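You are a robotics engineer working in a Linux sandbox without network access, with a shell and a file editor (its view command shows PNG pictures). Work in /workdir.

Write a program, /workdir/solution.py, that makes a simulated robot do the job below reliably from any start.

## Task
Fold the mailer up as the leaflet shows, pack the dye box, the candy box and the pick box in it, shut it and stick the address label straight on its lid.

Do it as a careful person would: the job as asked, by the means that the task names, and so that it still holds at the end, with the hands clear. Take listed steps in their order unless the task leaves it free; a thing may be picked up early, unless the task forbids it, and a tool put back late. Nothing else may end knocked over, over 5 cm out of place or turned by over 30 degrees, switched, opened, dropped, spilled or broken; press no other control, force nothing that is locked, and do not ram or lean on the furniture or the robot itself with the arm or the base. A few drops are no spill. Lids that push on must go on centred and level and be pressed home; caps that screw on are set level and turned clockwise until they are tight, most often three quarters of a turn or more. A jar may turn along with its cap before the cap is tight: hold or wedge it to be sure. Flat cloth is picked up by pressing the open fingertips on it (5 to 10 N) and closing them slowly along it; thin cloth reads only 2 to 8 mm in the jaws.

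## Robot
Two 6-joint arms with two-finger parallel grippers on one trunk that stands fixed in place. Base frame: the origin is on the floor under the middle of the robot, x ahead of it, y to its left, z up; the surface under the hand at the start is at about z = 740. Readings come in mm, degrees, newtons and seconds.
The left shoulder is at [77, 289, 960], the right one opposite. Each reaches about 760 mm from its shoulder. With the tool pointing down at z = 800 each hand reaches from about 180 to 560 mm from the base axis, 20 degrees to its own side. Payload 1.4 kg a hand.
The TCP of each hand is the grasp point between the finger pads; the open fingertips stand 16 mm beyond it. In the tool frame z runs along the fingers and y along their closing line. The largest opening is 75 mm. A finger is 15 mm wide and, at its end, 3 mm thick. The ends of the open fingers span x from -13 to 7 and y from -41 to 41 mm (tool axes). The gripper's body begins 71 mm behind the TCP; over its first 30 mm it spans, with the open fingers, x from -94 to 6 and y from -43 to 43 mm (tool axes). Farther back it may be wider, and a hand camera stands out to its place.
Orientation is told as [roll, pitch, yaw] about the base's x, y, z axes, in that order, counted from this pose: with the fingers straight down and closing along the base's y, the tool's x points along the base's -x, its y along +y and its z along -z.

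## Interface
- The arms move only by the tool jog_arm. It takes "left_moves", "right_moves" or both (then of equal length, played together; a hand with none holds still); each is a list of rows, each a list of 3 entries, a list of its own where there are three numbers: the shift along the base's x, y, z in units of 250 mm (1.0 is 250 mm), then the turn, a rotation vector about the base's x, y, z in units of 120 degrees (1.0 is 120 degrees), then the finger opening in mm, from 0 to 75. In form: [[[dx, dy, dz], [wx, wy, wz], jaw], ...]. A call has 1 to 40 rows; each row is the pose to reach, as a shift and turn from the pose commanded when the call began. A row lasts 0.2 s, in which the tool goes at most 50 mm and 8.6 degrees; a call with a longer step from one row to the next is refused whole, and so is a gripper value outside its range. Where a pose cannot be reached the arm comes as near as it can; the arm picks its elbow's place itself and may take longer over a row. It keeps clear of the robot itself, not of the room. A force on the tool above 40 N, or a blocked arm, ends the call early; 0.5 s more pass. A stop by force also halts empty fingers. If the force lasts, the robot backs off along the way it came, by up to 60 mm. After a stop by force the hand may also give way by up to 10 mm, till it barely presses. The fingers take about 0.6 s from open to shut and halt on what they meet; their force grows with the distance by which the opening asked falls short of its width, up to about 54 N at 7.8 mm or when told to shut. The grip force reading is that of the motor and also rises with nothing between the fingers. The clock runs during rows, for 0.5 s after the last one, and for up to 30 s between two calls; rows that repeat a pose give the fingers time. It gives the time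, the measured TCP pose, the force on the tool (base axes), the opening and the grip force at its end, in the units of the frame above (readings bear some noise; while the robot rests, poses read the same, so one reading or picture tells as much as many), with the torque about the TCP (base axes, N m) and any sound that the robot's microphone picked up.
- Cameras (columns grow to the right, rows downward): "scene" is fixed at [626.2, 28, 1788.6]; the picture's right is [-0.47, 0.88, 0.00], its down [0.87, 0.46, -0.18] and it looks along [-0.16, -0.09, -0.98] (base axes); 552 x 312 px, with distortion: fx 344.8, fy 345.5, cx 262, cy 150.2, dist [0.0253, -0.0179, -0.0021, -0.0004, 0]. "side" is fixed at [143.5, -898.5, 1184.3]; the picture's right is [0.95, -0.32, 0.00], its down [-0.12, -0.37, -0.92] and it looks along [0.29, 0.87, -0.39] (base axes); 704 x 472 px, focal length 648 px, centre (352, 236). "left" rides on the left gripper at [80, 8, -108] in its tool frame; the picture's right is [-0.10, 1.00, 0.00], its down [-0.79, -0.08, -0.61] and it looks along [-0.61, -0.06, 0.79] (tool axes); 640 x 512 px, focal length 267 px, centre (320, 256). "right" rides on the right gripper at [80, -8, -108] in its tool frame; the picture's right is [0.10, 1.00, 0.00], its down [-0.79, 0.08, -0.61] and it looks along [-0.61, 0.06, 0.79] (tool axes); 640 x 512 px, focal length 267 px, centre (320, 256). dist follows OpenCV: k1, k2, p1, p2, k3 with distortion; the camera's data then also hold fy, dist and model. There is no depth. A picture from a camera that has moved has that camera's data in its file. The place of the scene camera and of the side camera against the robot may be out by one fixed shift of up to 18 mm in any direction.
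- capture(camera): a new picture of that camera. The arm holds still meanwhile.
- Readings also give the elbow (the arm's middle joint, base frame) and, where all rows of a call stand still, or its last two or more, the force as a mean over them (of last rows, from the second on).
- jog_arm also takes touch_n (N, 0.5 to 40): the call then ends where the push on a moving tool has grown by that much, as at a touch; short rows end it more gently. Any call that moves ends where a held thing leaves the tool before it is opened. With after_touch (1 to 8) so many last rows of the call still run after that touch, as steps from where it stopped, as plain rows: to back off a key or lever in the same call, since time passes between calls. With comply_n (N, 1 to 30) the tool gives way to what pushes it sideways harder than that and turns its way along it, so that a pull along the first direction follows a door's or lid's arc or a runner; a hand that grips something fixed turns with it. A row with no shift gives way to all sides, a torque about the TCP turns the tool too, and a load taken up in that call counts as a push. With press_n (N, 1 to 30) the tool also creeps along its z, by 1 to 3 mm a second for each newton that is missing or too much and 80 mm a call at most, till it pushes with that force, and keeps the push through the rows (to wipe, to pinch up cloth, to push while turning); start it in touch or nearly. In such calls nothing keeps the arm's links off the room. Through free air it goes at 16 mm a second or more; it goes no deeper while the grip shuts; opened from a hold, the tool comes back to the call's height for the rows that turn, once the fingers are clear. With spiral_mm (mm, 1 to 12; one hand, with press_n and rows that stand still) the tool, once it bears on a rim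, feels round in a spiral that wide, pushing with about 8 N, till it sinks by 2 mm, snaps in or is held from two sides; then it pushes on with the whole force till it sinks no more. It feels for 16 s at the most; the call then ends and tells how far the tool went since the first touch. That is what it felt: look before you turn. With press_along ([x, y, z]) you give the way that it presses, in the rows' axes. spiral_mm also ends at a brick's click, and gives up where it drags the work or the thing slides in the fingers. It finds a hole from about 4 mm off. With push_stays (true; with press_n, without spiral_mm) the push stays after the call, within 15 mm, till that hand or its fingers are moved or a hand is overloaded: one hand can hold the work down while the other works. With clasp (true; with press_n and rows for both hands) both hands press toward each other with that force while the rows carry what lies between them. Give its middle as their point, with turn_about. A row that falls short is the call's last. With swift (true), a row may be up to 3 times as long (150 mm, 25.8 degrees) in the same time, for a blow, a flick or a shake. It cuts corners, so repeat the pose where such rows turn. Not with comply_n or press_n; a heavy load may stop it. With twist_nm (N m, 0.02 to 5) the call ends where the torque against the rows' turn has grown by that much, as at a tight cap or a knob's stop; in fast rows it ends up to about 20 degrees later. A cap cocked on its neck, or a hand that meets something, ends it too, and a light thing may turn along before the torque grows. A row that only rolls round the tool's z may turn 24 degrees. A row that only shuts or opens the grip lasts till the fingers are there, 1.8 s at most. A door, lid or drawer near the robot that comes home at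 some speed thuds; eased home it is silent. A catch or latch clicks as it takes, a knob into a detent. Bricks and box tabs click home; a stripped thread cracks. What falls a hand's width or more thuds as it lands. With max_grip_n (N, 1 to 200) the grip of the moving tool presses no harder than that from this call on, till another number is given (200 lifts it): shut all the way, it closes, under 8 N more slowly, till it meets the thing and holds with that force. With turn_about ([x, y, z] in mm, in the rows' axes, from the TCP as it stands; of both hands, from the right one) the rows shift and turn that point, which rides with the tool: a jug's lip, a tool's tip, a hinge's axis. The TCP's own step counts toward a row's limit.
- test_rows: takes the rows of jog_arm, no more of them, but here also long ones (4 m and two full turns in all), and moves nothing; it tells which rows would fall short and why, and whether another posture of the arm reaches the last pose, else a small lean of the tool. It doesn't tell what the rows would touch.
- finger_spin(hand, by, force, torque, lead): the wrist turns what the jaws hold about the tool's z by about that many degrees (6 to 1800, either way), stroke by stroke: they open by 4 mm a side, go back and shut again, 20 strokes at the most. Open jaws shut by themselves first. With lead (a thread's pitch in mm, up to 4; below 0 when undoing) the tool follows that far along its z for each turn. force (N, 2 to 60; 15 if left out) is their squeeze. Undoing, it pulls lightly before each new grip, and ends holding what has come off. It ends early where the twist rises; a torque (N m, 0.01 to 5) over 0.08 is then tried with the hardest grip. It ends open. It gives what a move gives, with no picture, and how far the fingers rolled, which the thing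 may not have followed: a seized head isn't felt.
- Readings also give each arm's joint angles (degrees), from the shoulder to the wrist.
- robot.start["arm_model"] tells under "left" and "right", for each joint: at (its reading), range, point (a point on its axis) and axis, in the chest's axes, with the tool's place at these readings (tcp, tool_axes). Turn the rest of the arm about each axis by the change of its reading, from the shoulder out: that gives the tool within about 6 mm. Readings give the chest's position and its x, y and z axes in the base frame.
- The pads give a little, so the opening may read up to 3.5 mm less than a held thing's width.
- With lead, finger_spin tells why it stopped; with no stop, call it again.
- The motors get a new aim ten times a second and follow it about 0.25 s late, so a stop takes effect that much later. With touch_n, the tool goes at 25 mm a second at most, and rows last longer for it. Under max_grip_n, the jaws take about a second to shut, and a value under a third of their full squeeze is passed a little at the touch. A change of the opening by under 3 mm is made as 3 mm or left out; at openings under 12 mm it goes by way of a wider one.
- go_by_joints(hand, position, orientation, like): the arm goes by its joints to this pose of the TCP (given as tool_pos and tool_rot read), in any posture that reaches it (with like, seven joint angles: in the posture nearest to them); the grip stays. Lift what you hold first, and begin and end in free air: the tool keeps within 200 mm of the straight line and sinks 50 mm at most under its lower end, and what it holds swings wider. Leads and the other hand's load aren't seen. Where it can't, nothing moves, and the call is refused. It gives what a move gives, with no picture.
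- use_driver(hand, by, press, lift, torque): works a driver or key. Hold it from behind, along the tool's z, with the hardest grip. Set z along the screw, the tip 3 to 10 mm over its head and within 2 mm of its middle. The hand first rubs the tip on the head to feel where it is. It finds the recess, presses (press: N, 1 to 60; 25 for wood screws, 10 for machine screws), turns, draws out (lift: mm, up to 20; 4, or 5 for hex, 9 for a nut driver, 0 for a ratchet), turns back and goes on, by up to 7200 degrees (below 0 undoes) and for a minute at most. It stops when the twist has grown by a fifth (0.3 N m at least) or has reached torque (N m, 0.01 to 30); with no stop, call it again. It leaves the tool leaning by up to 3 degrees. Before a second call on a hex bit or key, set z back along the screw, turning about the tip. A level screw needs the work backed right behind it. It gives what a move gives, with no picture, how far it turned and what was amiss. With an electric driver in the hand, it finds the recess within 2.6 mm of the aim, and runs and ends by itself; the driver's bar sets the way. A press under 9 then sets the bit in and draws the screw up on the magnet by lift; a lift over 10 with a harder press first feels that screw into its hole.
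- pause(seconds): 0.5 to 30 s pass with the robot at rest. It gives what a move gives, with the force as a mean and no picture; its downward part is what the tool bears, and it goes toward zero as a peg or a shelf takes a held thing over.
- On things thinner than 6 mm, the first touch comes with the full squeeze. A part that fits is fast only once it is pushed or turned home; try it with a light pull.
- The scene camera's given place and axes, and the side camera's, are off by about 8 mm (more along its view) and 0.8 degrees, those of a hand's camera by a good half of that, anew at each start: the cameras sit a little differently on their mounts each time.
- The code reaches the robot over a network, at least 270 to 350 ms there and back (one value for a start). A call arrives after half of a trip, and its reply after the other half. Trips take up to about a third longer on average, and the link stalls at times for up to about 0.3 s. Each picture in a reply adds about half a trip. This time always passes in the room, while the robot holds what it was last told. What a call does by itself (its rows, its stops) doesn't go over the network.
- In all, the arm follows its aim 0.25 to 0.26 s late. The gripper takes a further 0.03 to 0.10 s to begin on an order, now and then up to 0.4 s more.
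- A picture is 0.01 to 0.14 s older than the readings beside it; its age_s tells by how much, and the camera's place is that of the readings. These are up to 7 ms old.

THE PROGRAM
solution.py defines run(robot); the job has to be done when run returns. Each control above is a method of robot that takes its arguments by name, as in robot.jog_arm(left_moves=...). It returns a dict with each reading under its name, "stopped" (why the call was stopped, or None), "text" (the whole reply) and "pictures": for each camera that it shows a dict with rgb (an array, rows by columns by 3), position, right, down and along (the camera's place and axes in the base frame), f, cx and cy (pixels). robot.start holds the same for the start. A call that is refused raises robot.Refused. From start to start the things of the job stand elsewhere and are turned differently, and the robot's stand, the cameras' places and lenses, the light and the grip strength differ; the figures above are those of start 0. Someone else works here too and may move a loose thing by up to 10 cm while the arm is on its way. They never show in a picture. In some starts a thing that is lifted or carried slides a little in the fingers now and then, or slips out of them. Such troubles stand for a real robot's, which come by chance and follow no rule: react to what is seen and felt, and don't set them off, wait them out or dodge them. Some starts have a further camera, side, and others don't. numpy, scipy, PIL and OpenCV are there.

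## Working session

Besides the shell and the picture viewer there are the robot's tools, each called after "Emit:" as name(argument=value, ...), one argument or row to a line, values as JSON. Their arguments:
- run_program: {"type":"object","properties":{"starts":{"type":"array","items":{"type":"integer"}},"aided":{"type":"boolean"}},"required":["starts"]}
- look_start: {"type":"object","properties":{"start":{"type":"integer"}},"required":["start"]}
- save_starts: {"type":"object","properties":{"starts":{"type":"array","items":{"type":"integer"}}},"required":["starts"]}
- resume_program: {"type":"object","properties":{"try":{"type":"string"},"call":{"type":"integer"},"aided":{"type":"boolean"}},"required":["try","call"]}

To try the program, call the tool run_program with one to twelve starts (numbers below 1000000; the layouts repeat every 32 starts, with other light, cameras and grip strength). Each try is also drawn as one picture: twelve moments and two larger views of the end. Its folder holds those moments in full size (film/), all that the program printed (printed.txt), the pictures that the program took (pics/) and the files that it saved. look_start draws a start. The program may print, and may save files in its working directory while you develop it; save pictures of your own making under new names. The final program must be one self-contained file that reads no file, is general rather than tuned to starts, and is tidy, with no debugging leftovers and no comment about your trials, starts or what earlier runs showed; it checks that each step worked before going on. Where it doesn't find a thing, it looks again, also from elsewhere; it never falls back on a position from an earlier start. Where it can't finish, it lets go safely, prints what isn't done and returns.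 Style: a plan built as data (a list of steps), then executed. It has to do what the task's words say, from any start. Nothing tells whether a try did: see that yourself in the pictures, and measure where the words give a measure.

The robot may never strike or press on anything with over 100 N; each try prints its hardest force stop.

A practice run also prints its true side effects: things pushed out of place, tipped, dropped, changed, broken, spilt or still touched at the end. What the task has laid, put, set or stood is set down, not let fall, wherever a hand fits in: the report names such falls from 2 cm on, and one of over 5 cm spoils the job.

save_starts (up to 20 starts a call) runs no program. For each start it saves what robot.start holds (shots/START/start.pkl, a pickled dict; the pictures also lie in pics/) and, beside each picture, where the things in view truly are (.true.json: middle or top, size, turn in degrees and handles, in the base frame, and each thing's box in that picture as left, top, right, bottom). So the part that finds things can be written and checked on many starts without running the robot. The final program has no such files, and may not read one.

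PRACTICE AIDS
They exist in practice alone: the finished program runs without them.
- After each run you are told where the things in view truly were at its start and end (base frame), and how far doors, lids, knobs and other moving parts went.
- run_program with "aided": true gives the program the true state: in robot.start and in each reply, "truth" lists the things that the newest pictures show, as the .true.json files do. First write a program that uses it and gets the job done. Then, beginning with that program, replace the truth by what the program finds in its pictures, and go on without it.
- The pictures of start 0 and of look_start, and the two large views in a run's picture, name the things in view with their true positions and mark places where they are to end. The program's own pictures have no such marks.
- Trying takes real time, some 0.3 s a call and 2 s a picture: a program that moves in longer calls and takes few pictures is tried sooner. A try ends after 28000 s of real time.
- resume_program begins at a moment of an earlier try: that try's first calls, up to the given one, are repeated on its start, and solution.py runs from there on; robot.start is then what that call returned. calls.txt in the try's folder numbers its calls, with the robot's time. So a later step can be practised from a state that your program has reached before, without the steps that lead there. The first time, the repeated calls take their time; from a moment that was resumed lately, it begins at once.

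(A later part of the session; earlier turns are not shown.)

Emit:
run_program(
  starts=[28,25,18,29,10,31,7,26],
  aided=true,
)

```text
start 28: the program ran to its end; ended at 199 s after 108 calls; force stops 0; side effects: none; picture: runs/113_start28/film.png
truly, at the start (base frame, mm): mailer middle [398.0, -48.0, 741.0], turned -91.0 degrees; dye box middle [297.0, 176.0, 748.0], turned -103.0 degrees; mailer inside top [402.0, -48.0, 743.0], turned -91.0 degrees; candy box middle [419.0, 259.0, 748.0], turned -114.0 degrees; pick box middle [312.0, -389.0, 748.0], turned 175.0 degrees; address label middle [557.0, -285.0, 815.0], turned -121.0 degrees; mailer left front ear middle [308.0, 79.0, 741.0], turned to -0.0 degrees (shut 90.0, open 0.0); mailer right front ear middle [303.0, -173.0, 741.0], turned to -0.0 degrees (shut 90.0, open 0.0); mailer right outer wall middle [396.0, -187.0, 741.0], turned to -0.0 degrees (shut 90.0, open 0.0); mailer right wall top middle [395.0, -225.0, 741.0], turned to 0.0 degrees (shut 90.0, open 0.0); mailer left wall top middle [401.0, 128.0, 741.0], turned to 0.0 degrees (shut 90.0, open 0.0); mailer left outer wall middle [400.0, 90.0, 741.0], turned to -0.0 degrees (shut 90.0, open 0.0); mailer right inner wall middle [395.0, -263.0, 741.0], turned to 0.0 degrees (shut 90.0, open 0.0); mailer left inner wall middle [402.0, 166.0, 741.0], turned to 0.0 degrees (shut 90.0, open 0.0); mailer right back ear middle [489.0, -176.0, 741.0], turned to 0.0 degrees (shut 90.0, open 0.0); mailer front wall middle [304.0, -47.0, 741.0], turned to 0.0 degrees (shut 90.0, open 0.0)
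truly, at the end (base frame, mm): mailer middle [409.0, -50.0, 742.0], turned -87.0 degrees; dye box middle [297.0, 176.0, 748.0], turned -103.0 degrees; mailer inside top [413.0, -50.0, 743.0], turned -87.0 degrees; candy box middle [419.0, 259.0, 748.0], turned -114.0 degrees; pick box middle [312.0, -389.0, 748.0], turned 175.0 degrees; address label middle [557.0, -285.0, 815.0], turned -121.0 degrees; mailer right front ear middle [341.0, -180.0, 772.0], turned to 0.0 degrees (shut 90.0, open 0.0); mailer right outer wall middle [416.0, -188.0, 742.0], turned to 0.5 degrees (shut 90.0, open 0.0); mailer right wall top middle [418.0, -226.0, 742.0], turned to 0.3 degrees (shut 90.0, open 0.0); fresh egg middle [318.0, 356.0, 772.0], turned -90.0 degrees; mailer right inner wall middle [420.0, -264.0, 743.0], turned to 0.3 degrees (shut 90.0, open 0.0); fresh egg middle [390.0, 356.0, 772.0], turned -90.0 degrees; fresh egg middle [318.0, 418.0, 772.0], turned -90.0 degrees; mailer right back ear middle [508.0, -171.0, 742.0], turned to 0.8 degrees (shut 90.0, open 0.0); fresh egg middle [390.0, 418.0, 772.0], turned -90.0 degrees; pulp tray middle [354.0, 418.0, 749.0], turned -90.0 degrees
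truly, parts that move: mailer left front ear turns from 90 (shut) to 0 (open) degrees: -0 at the start, -0 to -0 on the way, -0 at the end; mailer right front ear turns from 90 (shut) to 0 (open) degrees: -0 at the start, -0 to -0 on the way, 0 at the end; mailer right outer wall turns from 90 (shut) to 0 (open) degrees: -0 at the start, -0 to 0.6 on the way, 0.5 at the end; mailer right wall top turns from 90 (shut) to 0 (open) degrees: 0 at the start, -0.1 to 0.3 on the way, 0.3 at the end; mailer left wall top turns from 90 (shut) to 0 (open) degrees: 0 at the start, 0 to 1.4 on the way, 1.3 at the end; mailer left outer wall turns from 90 (shut) to 0 (open) degrees: -0 at the start, -0.1 to -0 on the way, -0 at the end; mailer right inner wall turns from 90 (shut) to 0 (open) degrees: 0 at the start, 0 to 0.3 on the way, 0.3 at the end; mailer left inner wall turns from 90 (shut) to 0 (open) degrees: 0 at the start, 0 to 0 on the way, -0 at the end
0 survey n47 t74 M 395,-48,-91 d-3,0,0 
margin right 9.942265983120109
 a-1 t2.2 12/j75 16/j75 20/j74 16/j65 14/j65 8/j74 3/j75 M 394,-47,-91 d-4,1,0
 a15 t3.4 3/j75 9/j75 16/j75 15/j70 13/j62 8/j74 3/j74 M 397,-49,-90 d-3,-1,-0
 a25 t1.2 4/j74 12/j74 16/j74 15/j61 17/j47 7/j59 3/j75 M 403,-48,-88 d-4,-0,-0
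 a37 t4.6 2/j71 10/j71 17/j71 8/j36 13/j3 9/j3 9/j3 M 406,-48,-87 d-4,0,-0
63.693881178394754
1 fw n106 t198 M 405,-49,-87 d-4,1,0 FW=63
end M 405,-49,-87 d-4,1,0 FW=63 real 250

start 25: the program ran to its end; ended at 285 s after 159 calls; force stops 0; side effects: none; picture: runs/113_start25/film.png
truly, at the start (base frame, mm): mailer middle [381.0, -57.0, 741.0], turned -88.0 degrees; dye box middle [292.0, 290.0, 748.0], turned 80.0 degrees; mailer inside top [385.0, -57.0, 743.0], turned -88.0 degrees; candy box middle [541.0, 200.0, 748.0], turned 72.0 degrees; pick box middle [265.0, -307.0, 748.0], turned 70.0 degrees; address label middle [562.0, -318.0, 815.0], turned -86.0 degrees; mailer left front ear middle [284.0, 67.0, 741.0], turned to -0.0 degrees (shut 90.0, open 0.0); mailer left outer wall middle [376.0, 82.0, 741.0], turned to -0.0 degrees (shut 90.0, open 0.0); mailer left wall top middle [375.0, 120.0, 741.0], turned to 0.0 degrees (shut 90.0, open 0.0); mailer left inner wall middle [374.0, 158.0, 741.0], turned to 0.0 degrees (shut 90.0, open 0.0); mailer front wall middle [287.0, -60.0, 741.0], turned to 0.0 degrees (shut 90.0, open 0.0); mailer left back ear middle [469.0, 72.0, 741.0], turned to 0.0 degrees (shut 90.0, open 0.0); mailer right front ear middle [292.0, -186.0, 741.0], turned to -0.0 degrees (shut 90.0, open 0.0); mailer right wall top middle [386.0, -234.0, 741.0], turned to 0.0 degrees (shut 90.0, open 0.0); mailer right outer wall middle [385.0, -195.0, 741.0], turned to -0.0 degrees (shut 90.0, open 0.0); mailer right inner wall middle [387.0, -271.0, 741.0], turned to 0.0 degrees (shut 90.0, open 0.0)
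truly, at the end (base frame, mm): mailer middle [421.0, -54.0, 742.0], turned -75.0 degrees; dye box middle [292.0, 290.0, 748.0], turned 80.0 degrees; mailer inside top [425.0, -53.0, 743.0], turned -75.0 degrees; candy box middle [541.0, 200.0, 748.0], turned 72.0 degrees; pick box middle [265.0, -307.0, 748.0], turned 70.0 degrees; address label middle [562.0, -318.0, 815.0], turned -86.0 degrees; mailer right front ear middle [382.0, -196.0, 771.0], turned to 0.1 degrees (shut 90.0, open 0.0); mailer right wall top middle [467.0, -225.0, 742.0], turned to -0.5 degrees (shut 90.0, open 0.0); mailer right outer wall middle [457.0, -188.0, 742.0], turned to 0.5 degrees (shut 90.0, open 0.0); mailer right inner wall middle [477.0, -261.0, 742.0], turned to -0.5 degrees (shut 90.0, open 0.0); fresh egg middle [340.0, 406.0, 772.0], turned -90.0 degrees; fresh egg middle [268.0, 406.0, 772.0], turned -90.0 degrees; mailer right back ear middle [544.0, -152.0, 742.0], turned to 0.9 degrees (shut 90.0, open 0.0); fresh egg middle [340.0, 468.0, 772.0], turned -90.0 degrees; fresh egg middle [268.0, 468.0, 772.0], turned -90.0 degrees; mailer front wall middle [349.0, -74.0, 772.0], turned to 62.5 degrees (shut 90.0, open 0.0)
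truly, parts that move: mailer left front ear turns from 90 (shut) to 0 (open) degrees: -0 at the start, -0 to 0.1 on the way, 0 at the end; mailer left outer wall turns from 90 (shut) to 0 (open) degrees: -0 at the start, -4.4 to -0 on the way, -0 at the end; mailer left wall top turns from 90 (shut) to 0 (open) degrees: 0 at the start, 0 to 3.4 on the way, 1.3 at the end; mailer left inner wall turns from 90 (shut) to 0 (open) degrees: 0 at the start, 0 to 0 on the way, -0 at the end; mailer front wall turns from 90 (shut) to 0 (open) degrees: 0 at the start, 0 to 117.4 on the way, 62.5 at the end; mailer left back ear turns from 90 (shut) to 0 (open) degrees: 0 at the start, 0 to 1.3 on the way, 1.3 at the end; mailer right front ear turns from 90 (shut) to 0 (open) degrees: -0 at the start, -0 to 0.2 on the way, 0.1 at the end; mailer right wall top turns from 90 (shut) to 0 (open) degrees: 0 at the start, -0.5 to 0 on the way, -0.5 at the end
0 survey n47 t74 M 383,-59,-89 d2,-2,-1 
margin right 11.605297317533683
 a-1 t2.2 10/j75 18/j75 10/j54 4/j66 2/j75 M 382,-58,-88 d1,-1,-0
 a-1 t3.4 13/j74 19/j74 10/j54 4/j66 1/j74 M 392,-58,-85 d2,-1,-0
 a-0 t1.2 8/j75 16/j75 16/j75 14/j70 10/j54 4/j66 2/j75 M 404,-59,-82 d3,-3,-0
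 a2 t4.6 20/j75 10/j56 4/j68 2/j75 M 405,-58,-82 d2,-2,-1
 a2 t2.8 9/j75 13/j75 11/j58 4/j70 1/j75 M 408,-57,-80 d2,-1,-0
 a3 t0.4 11/j75 16/j75 17/j75 13/j68 11/j54 6/j66 3/j75 M 412,-57,-79 d2,-2,-0
 a6 t5.4 4/j75 12/j75 15/j75 13/j71 12/j61 4/j72 3/j73 M 414,-57,-79 d2,-2,-1
 a20 t1.8 4/j74 12/j74 15/j74 14/j64 28/j50 6/j63 3/j75 M 418,-56,-77 d2,-2,-0
 a31 t4.0 1/j75 9/j75 12/j75 17/j75 23/j43 11/j3 9/j2 M 422,-55,-76 d3,-2,-0
63.49711229825309
1 fw n157 t284 M 423,-58,-75 d2,-4,-0 FW=62
end M 423,-58,-75 d2,-4,-0 FW=62 real 364

start 18: the program ran to its end; ended at 183 s after 104 calls; force stops 0; side effects: none; picture: runs/113_start18/film.png
truly, at the start (base frame, mm): mailer middle [354.0, -52.0, 741.0], turned -74.0 degrees; dye box middle [370.0, 246.0, 748.0], turned -12.0 degrees; mailer inside top [357.0, -51.0, 743.0], turned -74.0 degrees; candy box middle [491.0, 242.0, 748.0], turned -127.0 degrees; pick box middle [468.0, -352.0, 748.0], turned 160.0 degrees; address label middle [573.0, -320.0, 815.0], turned -86.0 degrees; mailer left outer wall middle [315.0, 81.0, 741.0], turned to -0.0 degrees (shut 90.0, open 0.0); mailer left wall top middle [305.0, 118.0, 741.0], turned to 0.0 degrees (shut 90.0, open 0.0); mailer left inner wall middle [294.0, 154.0, 741.0], turned to 0.0 degrees (shut 90.0, open 0.0); mailer left back ear middle [408.0, 95.0, 741.0], turned to 0.0 degrees (shut 90.0, open 0.0); mailer left front ear middle [230.0, 43.0, 741.0], turned to -0.0 degrees (shut 90.0, open 0.0); mailer back wall middle [444.0, -27.0, 741.0], turned to -0.0 degrees (shut 90.0, open 0.0); mailer front wall middle [263.0, -78.0, 741.0], turned to 0.0 degrees (shut 90.0, open 0.0); mailer left lid wing middle [500.0, 112.0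, 741.0], turned to 0.0 degrees (shut 90.0, open 0.0); mailer lid middle [533.0, -1.0, 741.0], turned to -0.0 degrees (shut 90.0, open 0.0); mailer right outer wall middle [392.0, -186.0, 741.0], turned to -0.0 degrees (shut 90.0, open 0.0)
truly, at the end (base frame, mm): mailer middle [357.0, -49.0, 742.0], turned -81.0 degrees; dye box middle [370.0, 246.0, 748.0], turned -12.0 degrees; mailer inside top [361.0, -48.0, 743.0], turned -81.0 degrees; candy box middle [491.0, 242.0, 748.0], turned -127.0 degrees; pick box middle [468.0, -352.0, 748.0], turned 160.0 degrees; address label middle [573.0, -320.0, 815.0], turned -86.0 degrees; mailer left front ear middle [263.0, 64.0, 771.0], turned to 0.0 degrees (shut 90.0, open 0.0); mailer left outer wall middle [335.0, 88.0, 742.0], turned to 0.7 degrees (shut 90.0, open 0.0); mailer left wall top middle [329.0, 126.0, 742.0], turned to 0.1 degrees (shut 90.0, open 0.0); mailer left back ear middle [428.0, 91.0, 742.0], turned to 0.3 degrees (shut 90.0, open 0.0); mailer left inner wall middle [323.0, 163.0, 743.0], turned to 0.1 degrees (shut 90.0, open 0.0); mailer front wall middle [282.0, -60.0, 772.0], turned to 61.7 degrees (shut 90.0, open 0.0); mailer back wall middle [450.0, -34.0, 742.0], turned to -0.0 degrees (shut 90.0, open 0.0); mailer right inner wall middle [391.0, -260.0, 742.0], turned to 0.0 degrees (shut 90.0, open 0.0); mailer right front ear middle [303.0, -185.0, 771.0], turned to -0.0 degrees (shut 90.0, open 0.0); mailer left lid wing middle [522.0, 98.0, 742.0], turned to 0.2 degrees (shut 90.0, open 0.0)
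truly, parts that move: mailer left outer wall turns from 90 (shut) to 0 (open) degrees: -0 at the start, -0 to 0.7 on the way, 0.7 at the end; mailer left wall top turns from 90 (shut) to 0 (open) degrees: 0 at the start, -0.1 to 0.1 on the way, 0.1 at the end; mailer left inner wall turns from 90 (shut) to 0 (open) degrees: 0 at the start, 0 to 0.1 on the way, 0.1 at the end; mailer left back ear turns from 90 (shut) to 0 (open) degrees: 0 at the start, 0 to 0.3 on the way, 0.3 at the end; mailer left front ear turns from 90 (shut) to 0 (open) degrees: -0 at the start, -0 to -0 on the way, 0 at the end; mailer back wall turns from 90 (shut) to 0 (open) degrees: -0 at the start, -0.1 to -0 on the way, -0 at the end; mailer front wall turns from 90 (shut) to 0 (open) degrees: 0 at the start, 0 to 115.5 on the way, 61.7 at the end; mailer left lid wing turns from 90 (shut) to 0 (open) degrees: 0 at the start, 0 to 0.2 on the way, 0.2 at the end
0 survey n51 t78 M 352,-56,-74 d-2,-4,-0 
margin left 29.00465409832004
 a2 t2.2 9/j74 13/j74 16/j74 18/j74 17/j68 16/j66 6/j75 M 352,-55,-74 d-2,-3,-0
 a20 t3.4 5/j75 11/j75 14/j75 15/j75 14/j65 17/j63 5/j75 M 352,-56,-75 d-3,-4,-0
 a30 t1.2 4/j75 8/j75 11/j75 13/j75 15/j58 6/j22 16/j3 M 358,-54,-77 d-2,-3,-1
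64.04275382053565
1 fw n102 t182 M 354,-51,-81 d-3,-2,-0 FW=62
end M 354,-51,-81 d-3,-2,-0 FW=62 real 227

start 29: the program ran to its end; ended at 302 s after 187 calls; force stops 0; side effects: none; picture: runs/113_start29/film.png
truly, at the start (base frame, mm): mailer middle [331.0, -44.0, 741.0], turned -89.0 degrees; dye box middle [292.0, 270.0, 748.0], turned -143.0 degrees; mailer inside top [335.0, -44.0, 743.0], turned -89.0 degrees; candy box middle [452.0, 290.0, 748.0], turned 154.0 degrees; pick box middle [266.0, -345.0, 748.0], turned 47.0 degrees; address label middle [457.0, -257.0, 815.0], turned -96.0 degrees; mailer left outer wall middle [327.0, 94.0, 741.0], turned to -0.0 degrees (shut 90.0, open 0.0); mailer right wall top middle [335.0, -221.0, 741.0], turned to 0.0 degrees (shut 90.0, open 0.0); mailer right outer wall middle [334.0, -183.0, 741.0], turned to -0.0 degrees (shut 90.0, open 0.0); mailer left wall top middle [326.0, 133.0, 741.0], turned to 0.0 degrees (shut 90.0, open 0.0); mailer right inner wall middle [336.0, -259.0, 741.0], turned to 0.0 degrees (shut 90.0, open 0.0); mailer left inner wall middle [325.0, 170.0, 741.0], turned to 0.0 degrees (shut 90.0, open 0.0); mailer left front ear middle [235.0, 80.0, 741.0], turned to -0.0 degrees (shut 90.0, open 0.0); mailer left back ear middle [420.0, 85.0, 741.0], turned to 0.0 degrees (shut 90.0, open 0.0); mailer right back ear middle [427.0, -168.0, 741.0], turned to 0.0 degrees (shut 90.0, open 0.0); mailer right front ear middle [241.0, -173.0, 741.0], turned to -0.0 degrees (shut 90.0, open 0.0)
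truly, at the end (base frame, mm): mailer middle [331.0, -41.0, 742.0], turned -89.0 degrees; dye box middle [292.0, 270.0, 748.0], turned -143.0 degrees; mailer inside top [335.0, -41.0, 743.0], turned -89.0 degrees; candy box middle [452.0, 290.0, 748.0], turned 154.0 degrees; pick box middle [266.0, -345.0, 748.0], turned 47.0 degrees; address label middle [457.0, -257.0, 815.0], turned -96.0 degrees; fresh egg middle [290.0, 406.0, 772.0], turned -90.0 degrees; fresh egg middle [218.0, 406.0, 772.0], turned -90.0 degrees; fresh egg middle [290.0, 468.0, 772.0], turned -90.0 degrees; mailer right inner wall middle [336.0, -256.0, 742.0], turned to 0.0 degrees (shut 90.0, open 0.0); mailer right wall top middle [335.0, -218.0, 742.0], turned to -0.0 degrees (shut 90.0, open 0.0); cooker lid middle [437.0, 478.0, 778.0], turned -88.0 degrees; fresh egg middle [218.0, 468.0, 772.0], turned -90.0 degrees; label feeder middle [492.0, -260.0, 777.0], turned -96.0 degrees; pulp tray middle [254.0, 468.0, 749.0], turned -90.0 degrees; fresh egg middle [290.0, 530.0, 772.0], turned -90.0 degrees
truly, parts that move: mailer left outer wall turns from 90 (shut) to 0 (open) degrees: -0 at the start, -0.1 to -0 on the way, -0 at the end; mailer right wall top turns from 90 (shut) to 0 (open) degrees: 0 at the start, 0 to 0 on the way, -0 at the end; mailer right outer wall turns from 90 (shut) to 0 (open) degrees: -0 at the start, -0 to -0 on the way, -0 at the end; mailer left wall top turns from 90 (shut) to 0 (open) degrees: 0 at the start, 0 to 0.6 on the way, 0.6 at the end; mailer right inner wall turns from 90 (shut) to 0 (open) degrees: 0 at the start, 0 to 0 on the way, 0 at the end; mailer left inner wall turns from 90 (shut) to 0 (open) degrees: 0 at the start, 0 to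 0 on the way, -0 at the end; mailer left front ear turns from 90 (shut) to 0 (open) degrees: -0 at the start, -0 to -0 on the way, 0 at the end; mailer left back ear turns from 90 (shut) to 0 (open) degrees: 0 at the start, 0 to 0 on the way, 0 at the end
0 survey n51 t81 M 326,-41,-88 d-5,3,1 
margin right 21.943618012775715
 a-1 t2.2 3/j75 1/j75 2/j75 3/j75 2/j54 4/j66 2/j75 M 326,-39,-88 d-5,5,1
 a-0 t3.4 1/j75 3/j75 2/j75 2/j75 1/j56 2/j68 2/j75 M 328,-40,-88 d-3,4,1
 a-1 t1.2 2/j75 1/j75 3/j75 3/j75 2/j54 4/j66 1/j75 M 327,-39,-88 d-4,5,1
 a-0 t4.6 2/j75 3/j75 2/j75 3/j75 1/j54 4/j66 2/j75 M 327,-39,-88 d-4,5,1
 a-1 t2.8 3/j75 2/j75 3/j75 3/j75 1/j54 4/j66 2/j75 M 327,-40,-89 d-4,4,0
 a-0 t0.4 3/j75 3/j75 3/j75 2/j75 3/j54 3/j66 2/j75 M 327,-39,-88 d-4,5,1
 a-1 t5.4 3/j75 2/j75 2/j75 3/j75 1/j54 3/j66 3/j75 M 327,-39,-88 d-4,5,1
 a-0 t1.8 1/j75 4/j75 3/j75 2/j75 1/j54 4/j66 2/j75 M 327,-39,-88 d-4,5,1
 a-0 t4.0 3/j75 2/j75 4/j75 3/j75 2/j54 4/j66 2/j75 M 327,-39,-88 d-4,5,1
 a-1 t2.4 1/j75 3/j75 3/j75 3/j75 2/j54 4/j66 2/j75 M 327,-39,-88 d-4,5,1
Could not fw: the front wall does not come up
   n 174 ['fw:12', 'raise_leaf:1472']
FAILED 1 n 185 RuntimeError('step') []
end M 327,-39,-88 d-4,2,1  real 389

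start 10: the program ran to its end; ended at 305 s after 169 calls; force stops 0; side effects: none; picture: runs/113_start10/film.png
truly, at the start (base frame, mm): mailer middle [358.0, -62.0, 741.0], turned -99.0 degrees; dye box middle [394.0, 256.0, 748.0], turned -81.0 degrees; mailer inside top [362.0, -63.0, 743.0], turned -99.0 degrees; candy box middle [494.0, 225.0, 748.0], turned 2.0 degrees; pick box middle [413.0, -400.0, 748.0], turned 53.0 degrees; address label middle [598.0, -321.0, 815.0], turned -117.0 degrees; mailer right outer wall middle [335.0, -199.0, 741.0], turned to -0.0 degrees (shut 90.0, open 0.0); mailer right wall top middle [329.0, -237.0, 741.0], turned to 0.0 degrees (shut 90.0, open 0.0); mailer left front ear middle [287.0, 78.0, 741.0], turned to -0.0 degrees (shut 90.0, open 0.0); mailer right inner wall middle [323.0, -274.0, 741.0], turned to 0.0 degrees (shut 90.0, open 0.0); mailer right back ear middle [429.0, -202.0, 741.0], turned to 0.0 degrees (shut 90.0, open 0.0); mailer front wall middle [266.0, -47.0, 741.0], turned to 0.0 degrees (shut 90.0, open 0.0); mailer right front ear middle [246.0, -172.0, 741.0], turned to -0.0 degrees (shut 90.0, open 0.0); mailer left outer wall middle [381.0, 74.0, 741.0], turned to -0.0 degrees (shut 90.0, open 0.0); mailer left wall top middle [387.0, 112.0, 741.0], turned to 0.0 degrees (shut 90.0, open 0.0); mailer left inner wall middle [393.0, 149.0, 741.0], turned to 0.0 degrees (shut 90.0, open 0.0)
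truly, at the end (base frame, mm): mailer middle [426.0, -60.0, 742.0], turned -77.0 degrees; dye box middle [394.0, 256.0, 748.0], turned -81.0 degrees; mailer inside top [430.0, -60.0, 743.0], turned -77.0 degrees; candy box middle [494.0, 225.0, 748.0], turned 2.0 degrees; pick box middle [413.0, -400.0, 748.0], turned 53.0 degrees; address label middle [598.0, -321.0, 815.0], turned -117.0 degrees; fresh egg middle [318.0, 356.0, 772.0], turned -90.0 degrees; fresh egg middle [390.0, 356.0, 772.0], turned -90.0 degrees; fresh egg middle [318.0, 418.0, 772.0], turned -90.0 degrees; fresh egg middle [390.0, 418.0, 772.0], turned -90.0 degrees; pulp tray middle [354.0, 418.0, 749.0], turned -90.0 degrees; fresh egg middle [318.0, 480.0, 772.0], turned -90.0 degrees; fresh egg middle [390.0, 480.0, 772.0], turned -90.0 degrees; mailer right front ear middle [364.0, -204.0, 751.0], turned to 0.3 degrees (shut 90.0, open 0.0); mailer right inner wall middle [473.0, -270.0, 742.0], turned to -0.0 degrees (shut 90.0, open 0.0); mailer right wall top middle [465.0, -233.0, 742.0], turned to -0.1 degrees (shut 90.0, open 0.0)
truly, parts that move: mailer right outer wall turns from 90 (shut) to 0 (open) degrees: -0 at the start, -0 to 0.2 on the way, 0.1 at the end; mailer right wall top turns from 90 (shut) to 0 (open) degrees: 0 at the start, -0.1 to 0 on the way, -0.1 at the end; mailer left front ear turns from 90 (shut) to 0 (open) degrees: -0 at the start, -0 to 0.4 on the way, 0.3 at the end; mailer right inner wall turns from 90 (shut) to 0 (open) degrees: 0 at the start, 0 to 0 on the way, -0 at the end; mailer right back ear turns from 90 (shut) to 0 (open) degrees: 0 at the start, 0 to 0 on the way, 0 at the end; mailer front wall turns from 90 (shut) to 0 (open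) degrees: 0 at the start, 0 to 41.5 on the way, 16.1 at the end; mailer right front ear turns from 90 (shut) to 0 (open) degrees: -0 at the start, -0 to 0.3 on the way, 0.3 at the end; mailer left outer wall turns from 90 (shut) to 0 (open) degrees: -0 at the start, -0.1 to -0 on the way, -0 at the end
0 survey n47 t77 M 352,-63,-100 d-6,-1,-1 
margin right 25.914611692679244
 a2 t2.2 7/j75 16/j75 11/j61 3/j73 2/j73 M 352,-63,-100 d-6,-1,-1
 a0 t3.4 11/j74 16/j74 10/j56 3/j69 1/j74 M 361,-64,-97 d-6,-1,-0
 a-2 t1.2 9/j74 14/j74 7/j55 4/j67 2/j75 M 371,-66,-95 d-4,-2,-1
 a-2 t4.6 19/j75 9/j55 3/j67 2/j74 M 385,-67,-90 d-4,-1,0
 a-1 t2.8 11/j74 16/j74 14/j66 9/j55 6/j68 3/j74 M 396,-67,-86 d-5,-1,-0
 a-1 t0.4 9/j75 15/j74 17/j74 12/j71 9/j55 1/j68 3/j74 M 402,-67,-84 d-4,-1,-0
 a1 t5.4 23/j74 23/j74 12/j54 3/j66 2/j75 M 404,-67,-84 d-4,-1,-1
 a-0 t1.8 10/j74 16/j74 21/j74 15/j74 10/j54 9/j66 2/j75 M 410,-67,-82 d-4,-2,-1
 a3 t4.0 18/j74 18/j74 13/j60 3/j72 1/j75 M 412,-67,-81 d-5,-2,-1
 a3 t2.4 10/j74 15/j74 9/j68 16/j63 7/j74 4/j74 M 416,-66,-79 d-5,-2,-0
Could not fw: the front wall does not come up
   n 156 ['fw:12', 'raise_leaf:1472']
FAILED 1 n 167 RuntimeError('step') []
end M 416,-66,-79 d-10,-6,-2 FW=16 real 391

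start 31: the program ran to its end; ended at 312 s after 187 calls; force stops 0; side effects: none; picture: runs/113_start31/film.png
truly, at the start (base frame, mm): mailer middle [339.0, -15.0, 741.0], turned -75.0 degrees; dye box middle [251.0, 311.0, 748.0], turned -152.0 degrees; mailer inside top [343.0, -14.0, 743.0], turned -75.0 degrees; candy box middle [364.0, 309.0, 748.0], turned 137.0 degrees; pick box middle [271.0, -282.0, 748.0], turned 162.0 degrees; address label middle [481.0, -283.0, 815.0], turned -83.0 degrees; mailer left outer wall middle [303.0, 119.0, 741.0], turned to -0.0 degrees (shut 90.0, open 0.0); mailer left wall top middle [294.0, 156.0, 741.0], turned to 0.0 degrees (shut 90.0, open 0.0); mailer left back ear middle [396.0, 131.0, 741.0], turned to 0.0 degrees (shut 90.0, open 0.0); mailer left inner wall middle [284.0, 192.0, 741.0], turned to 0.0 degrees (shut 90.0, open 0.0); mailer left front ear middle [217.0, 83.0, 741.0], turned to -0.0 degrees (shut 90.0, open 0.0); mailer right front ear middle [282.0, -161.0, 741.0], turned to -0.0 degrees (shut 90.0, open 0.0); mailer back wall middle [430.0, 9.0, 741.0], turned to -0.0 degrees (shut 90.0, open 0.0); mailer right outer wall middle [374.0, -149.0, 741.0], turned to -0.0 degrees (shut 90.0, open 0.0); mailer front wall middle [248.0, -39.0, 741.0], turned to 0.0 degrees (shut 90.0, open 0.0); mailer right wall top middle [384.0, -186.0, 741.0], turned to 0.0 degrees (shut 90.0, open 0.0)
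truly, at the end (base frame, mm): mailer middle [339.0, -17.0, 741.0], turned -75.0 degrees; dye box middle [251.0, 311.0, 748.0], turned -152.0 degrees; mailer inside top [343.0, -16.0, 743.0], turned -75.0 degrees; candy box middle [364.0, 309.0, 748.0], turned 137.0 degrees; pick box middle [271.0, -282.0, 748.0], turned 162.0 degrees; address label middle [481.0, -283.0, 815.0], turned -83.0 degrees; fresh egg middle [340.0, 406.0, 772.0], turned -90.0 degrees; fresh egg middle [268.0, 406.0, 772.0], turned -90.0 degrees; fresh egg middle [340.0, 468.0, 772.0], turned -90.0 degrees; fresh egg middle [268.0, 468.0, 772.0], turned -90.0 degrees; pulp tray middle [304.0, 468.0, 749.0], turned -90.0 degrees; mailer right inner wall middle [394.0, -225.0, 742.0], turned to -0.0 degrees (shut 90.0, open 0.0); mailer left inner wall middle [284.0, 190.0, 741.0], turned to 0.0 degrees (shut 90.0, open 0.0); label feeder middle [516.0, -279.0, 777.0], turned -83.0 degrees; fresh egg middle [340.0, 530.0, 772.0], turned -90.0 degrees; mailer right wall top middle [384.0, -188.0, 742.0], turned to 0.6 degrees (shut 90.0, open 0.0)
truly, parts that move: mailer left outer wall turns from 90 (shut) to 0 (open) degrees: -0 at the start, -0 to -0 on the way, -0 at the end; mailer left wall top turns from 90 (shut) to 0 (open) degrees: 0 at the start, 0 to 0 on the way, -0 at the end; mailer left back ear turns from 90 (shut) to 0 (open) degrees: 0 at the start, 0 to 0 on the way, 0 at the end; mailer left inner wall turns from 90 (shut) to 0 (open) degrees: 0 at the start, 0 to 0 on the way, 0 at the end; mailer left front ear turns from 90 (shut) to 0 (open) degrees: -0 at the start, -0 to -0 on the way, -0 at the end; mailer right front ear turns from 90 (shut) to 0 (open) degrees: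 -0 at the start, -0 to -0 on the way, -0 at the end; mailer back wall turns from 90 (shut) to 0 (open) degrees: -0 at the start, -0 to -0 on the way, 0 at the end; mailer right outer wall turns from 90 (shut) to 0 (open) degrees: -0 at the start, -0.1 to -0 on the way, -0 at the end
0 survey n51 t82 M 338,-14,-75 d-1,1,-0 
margin left 32.89700190886263
 a-1 t2.2 2/j75 1/j75 2/j75 3/j75 3/j54 3/j66 2/j75 M 337,-13,-75 d-2,2,-0
 a-1 t3.4 2/j74 2/j74 2/j74 3/j74 2/j54 1/j66 1/j74 M 338,-13,-75 d-1,2,0
 a-1 t1.2 1/j75 2/j75 2/j75 2/j75 2/j54 1/j66 2/j75 M 337,-13,-75 d-2,2,0
 a-1 t4.6 2/j75 1/j75 3/j75 2/j75 4/j54 1/j66 3/j75 M 337,-13,-75 d-2,2,0
 a-2 t2.8 3/j75 2/j75 3/j75 2/j75 4/j54 1/j66 2/j75 M 337,-13,-75 d-2,2,0
 a-2 t0.4 1/j75 3/j75 3/j75 3/j75 3/j54 4/j66 2/j75 M 336,-13,-75 d-3,2,0
 a-2 t5.4 2/j75 2/j75 3/j75 3/j75 2/j54 3/j66 1/j75 M 336,-13,-75 d-3,2,0
 a-2 t1.8 1/j75 3/j75 2/j75 2/j75 2/j55 2/j67 2/j75 M 336,-14,-75 d-3,1,0
 a-2 t4.0 4/j75 2/j75 3/j75 2/j75 2/j54 1/j66 2/j75 M 337,-13,-75 d-2,2,0
 a-2 t2.4 1/j75 3/j75 3/j75 2/j75 3/j55 2/j67 1/j75 M 337,-13,-75 d-2,2,0
Could not fw: the front wall does not come up
   n 174 ['fw:12', 'raise_leaf:1472']
FAILED 1 n 185 RuntimeError('step') []
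end M 337,-13,-75 d-2,4,0  real 371

start 7: the program ran to its end; ended at 299 s after 184 calls; force stops 0; side effects: none; picture: runs/113_start7/film.png
truly, at the start (base frame, mm): mailer middle [313.0, -97.0, 741.0], turned -90.0 degrees; dye box middle [461.0, 221.0, 748.0], turned 178.0 degrees; mailer inside top [317.0, -97.0, 743.0], turned -90.0 degrees; candy box middle [470.0, 99.0, 748.0], turned -95.0 degrees; pick box middle [462.0, -398.0, 748.0], turned -116.0 degrees; address label middle [569.0, -409.0, 815.0], turned -86.0 degrees; fresh egg middle [268.0, 430.0, 772.0], turned -90.0 degrees; fresh egg middle [268.0, 368.0, 772.0], turned -90.0 degrees; fresh egg middle [340.0, 430.0, 772.0], turned -90.0 degrees; fresh egg middle [340.0, 368.0, 772.0], turned -90.0 degrees; fresh egg middle [268.0, 306.0, 772.0], turned -90.0 degrees; pulp tray middle [304.0, 368.0, 749.0], turned -90.0 degrees; fresh egg middle [340.0, 306.0, 772.0], turned -90.0 degrees; rack handle middle [257.0, 505.0, 762.0], turned -90.0 degrees; water beaker middle [382.0, 488.0, 773.0], turned -90.0 degrees; mailer right wall top middle [312.0, -273.0, 741.0], turned to 0.0 degrees (shut 90.0, open 0.0)
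truly, at the end (base frame, mm): mailer middle [313.0, -94.0, 742.0], turned -90.0 degrees; dye box middle [461.0, 221.0, 748.0], turned 178.0 degrees; mailer inside top [317.0, -94.0, 743.0], turned -90.0 degrees; candy box middle [470.0, 99.0, 748.0], turned -95.0 degrees; pick box middle [462.0, -398.0, 748.0], turned -116.0 degrees; address label middle [569.0, -409.0, 815.0], turned -86.0 degrees; fresh egg middle [340.0, 306.0, 772.0], turned -90.0 degrees; fresh egg middle [340.0, 368.0, 772.0], turned -90.0 degrees; fresh egg middle [268.0, 306.0, 772.0], turned -90.0 degrees; fresh egg middle [268.0, 368.0, 772.0], turned -90.0 degrees; fresh egg middle [340.0, 430.0, 772.0], turned -90.0 degrees; pulp tray middle [304.0, 368.0, 749.0], turned -90.0 degrees; mailer right inner wall middle [311.0, -309.0, 741.0], turned to 0.0 degrees (shut 90.0, open 0.0); fresh egg middle [268.0, 430.0, 772.0], turned -90.0 degrees; mailer right wall top middle [311.0, -271.0, 741.0], turned to 0.0 degrees (shut 90.0, open 0.0); cooker lid middle [487.0, 378.0, 778.0], turned -88.0 degrees
truly, parts that move: mailer right wall top turns from 90 (shut) to 0 (open) degrees: 0 at the start, 0 to 0 on the way, 0 at the end; mailer right inner wall turns from 90 (shut) to 0 (open) degrees: 0 at the start, 0 to 0 on the way, 0 at the end; mailer right outer wall turns from 90 (shut) to 0 (open) degrees: -0 at the start, -0 to -0 on the way, 0 at the end; mailer right back ear turns from 90 (shut) to 0 (open) degrees: 0 at the start, 0 to 0 on the way, 0 at the end; mailer right lid wing turns from 90 (shut) to 0 (open) degrees: 0 at the start, 0 to 0 on the way, 0 at the end; mailer left outer wall turns from 90 (shut) to 0 (open) degrees: -0 at the start, -0 to -0 on the way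, -0 at the end; mailer left back ear turns from 90 (shut) to 0 (open) degrees: 0 at the start, 0 to 0 on the way, 0 at the end; mailer back wall turns from 90 (shut) to 0 (open) degrees: -0 at the start, -0 to -0 on the way, -0 at the end
0 survey n47 t74 M 308,-92,-89 d-5,5,1 
margin right 26.935239603598554
 a-3 t2.2 1/j75 2/j75 3/j75 3/j75 2/j54 2/j66 2/j75 M 309,-90,-89 d-4,7,1
 a-2 t3.4 2/j75 2/j75 3/j75 3/j75 2/j56 3/j68 2/j75 M 309,-92,-90 d-4,5,0
 a2 t1.2 2/j75 2/j75 3/j75 3/j75 2/j54 3/j66 2/j75 M 309,-93,-90 d-4,4,0
 a1 t4.6 2/j75 2/j75 3/j75 2/j75 0/j54 2/j66 2/j75 M 309,-93,-90 d-4,4,0
 a2 t2.8 2/j75 3/j75 2/j75 2/j75 1/j54 3/j66 2/j75 M 309,-93,-90 d-4,4,0
 a3 t0.4 3/j74 2/j74 3/j74 2/j74 1/j54 3/j65 1/j75 M 309,-92,-90 d-4,5,0
 a2 t5.4 2/j75 3/j75 3/j75 3/j75 1/j54 3/j66 2/j75 M 309,-92,-90 d-4,5,0
 a3 t1.8 3/j75 2/j75 3/j75 3/j75 1/j56 3/j68 1/j75 M 309,-92,-90 d-4,5,0
 a3 t4.0 3/j74 2/j74 2/j74 3/j74 1/j55 4/j68 2/j75 M 309,-93,-90 d-4,4,0
 a3 t2.4 3/j75 3/j75 3/j75 3/j75 2/j56 3/j68 2/j75 M 309,-92,-90 d-4,5,0
Could not fw: the front wall does not come up
   n 171 ['fw:12', 'raise_leaf:1472']
FAILED 1 n 182 RuntimeError('step') []
end M 309,-92,-90 d-4,2,0  real 381

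start 26: the program ran to its end; ended at 253 s after 137 calls; force stops 0; side effects: none; picture: runs/113_start26/film.png
truly, at the start (base frame, mm): mailer middle [371.0, -60.0, 741.0], turned -111.0 degrees; dye box middle [516.0, 242.0, 748.0], turned -37.0 degrees; mailer inside top [375.0, -61.0, 743.0], turned -111.0 degrees; candy box middle [326.0, 183.0, 748.0], turned 8.0 degrees; pick box middle [283.0, -394.0, 748.0], turned 111.0 degrees; address label middle [616.0, -345.0, 815.0], turned -111.0 degrees; mailer left front ear middle [328.0, 91.0, 741.0], turned to -0.0 degrees (shut 90.0, open 0.0); mailer right wall top middle [309.0, -226.0, 741.0], turned to 0.0 degrees (shut 90.0, open 0.0); mailer right outer wall middle [322.0, -190.0, 741.0], turned to -0.0 degrees (shut 90.0, open 0.0); mailer right inner wall middle [295.0, -261.0, 741.0], turned to 0.0 degrees (shut 90.0, open 0.0); mailer right back ear middle [413.0, -211.0, 741.0], turned to 0.0 degrees (shut 90.0, open 0.0); mailer left outer wall middle [419.0, 70.0, 741.0], turned to -0.0 degrees (shut 90.0, open 0.0); mailer left wall top middle [433.0, 105.0, 741.0], turned to 0.0 degrees (shut 90.0, open 0.0); mailer right front ear middle [240.0, -146.0, 741.0], turned to -0.0 degrees (shut 90.0, open 0.0); mailer front wall middle [283.0, -27.0, 741.0], turned to 0.0 degrees (shut 90.0, open 0.0); mailer left inner wall middle [446.0, 141.0, 741.0], turned to 0.0 degrees (shut 90.0, open 0.0)
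truly, at the end (base frame, mm): mailer middle [405.0, -70.0, 742.0], turned -99.0 degrees; dye box middle [516.0, 242.0, 748.0], turned -37.0 degrees; mailer inside top [408.0, -70.0, 743.0], turned -99.0 degrees; candy box middle [326.0, 183.0, 748.0], turned 8.0 degrees; pick box middle [283.0, -394.0, 748.0], turned 111.0 degrees; address label middle [616.0, -345.0, 815.0], turned -111.0 degrees; mailer right front ear middle [311.0, -183.0, 772.0], turned to 0.3 degrees (shut 90.0, open 0.0); fresh egg middle [318.0, 356.0, 772.0], turned -90.0 degrees; mailer right outer wall middle [383.0, -207.0, 742.0], turned to 0.5 degrees (shut 90.0, open 0.0); fresh egg middle [390.0, 356.0, 772.0], turned -90.0 degrees; mailer right wall top middle [377.0, -244.0, 742.0], turned to 0.1 degrees (shut 90.0, open 0.0); mailer right back ear middle [476.0, -209.0, 742.0], turned to 0.5 degrees (shut 90.0, open 0.0); fresh egg middle [318.0, 418.0, 772.0], turned -90.0 degrees; mailer right inner wall middle [371.0, -282.0, 743.0], turned to 0.1 degrees (shut 90.0, open 0.0); fresh egg middle [390.0, 418.0, 772.0], turned -90.0 degrees; pulp tray middle [354.0, 418.0, 749.0], turned -90.0 degrees
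truly, parts that move: mailer left front ear turns from 90 (shut) to 0 (open) degrees: -0 at the start, -0.2 to -0 on the way, -0.2 at the end; mailer right wall top turns from 90 (shut) to 0 (open) degrees: 0 at the start, -0.1 to 0.1 on the way, 0.1 at the end; mailer right outer wall turns from 90 (shut) to 0 (open) degrees: -0 at the start, -0 to 0.6 on the way, 0.5 at the end; mailer right inner wall turns from 90 (shut) to 0 (open) degrees: 0 at the start, -0.1 to 0.1 on the way, 0.1 at the end; mailer right back ear turns from 90 (shut) to 0 (open) degrees: 0 at the start, 0 to 0.5 on the way, 0.5 at the end; mailer left outer wall turns from 90 (shut) to 0 (open) degrees: -0 at the start, -0.1 to -0 on the way, -0 at the end; mailer left wall top turns from 90 (shut) to 0 (open) degrees: 0 at the start, 0 to 1.5 on the way, 1.3 at the end; mailer right front ear turns from 90 (shut) to 0 (open) degrees: -0 at the start, -0 to 0.3 on the way, 0.3 at the end
0 survey n47 t75 M 367,-60,-111 d-4,0,0 
margin right 32.51179920208813
 a-2 t2.2 10/j75 13/j75 13/j60 3/j72 2/j75 M 367,-59,-110 d-4,1,1
 a-2 t3.4 11/j74 17/j74 17/j69 15/j56 7/j68 3/j75 M 375,-62,-108 d-3,1,-0
 a-2 t1.2 12/j75 17/j75 15/j68 11/j54 7/j66 3/j75 M 383,-65,-106 d-3,0,0
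 a4 t4.6 15/j75 15/j58 2/j70 2/j75 M 385,-64,-105 d-4,1,0
 a5 t2.8 11/j75 15/j75 16/j68 13/j66 2/j75 2/j75 M 389,-66,-104 d-4,0,-1
 a18 t0.4 3/j75 11/j75 17/j75 14/j70 10/j62 6/j74 3/j75 M 391,-66,-103 d-4,1,0
 a28 t5.4 4/j75 8/j75 14/j75 13/j44 11/j3 13/j2 8/j2 M 399,-68,-100 d-3,0,-0
64.49380111793822
1 fw n135 t251 M 401,-70,-99 d-4,0,-0 FW=63
end M 401,-70,-99 d-4,0,-0 FW=63 real 321
```

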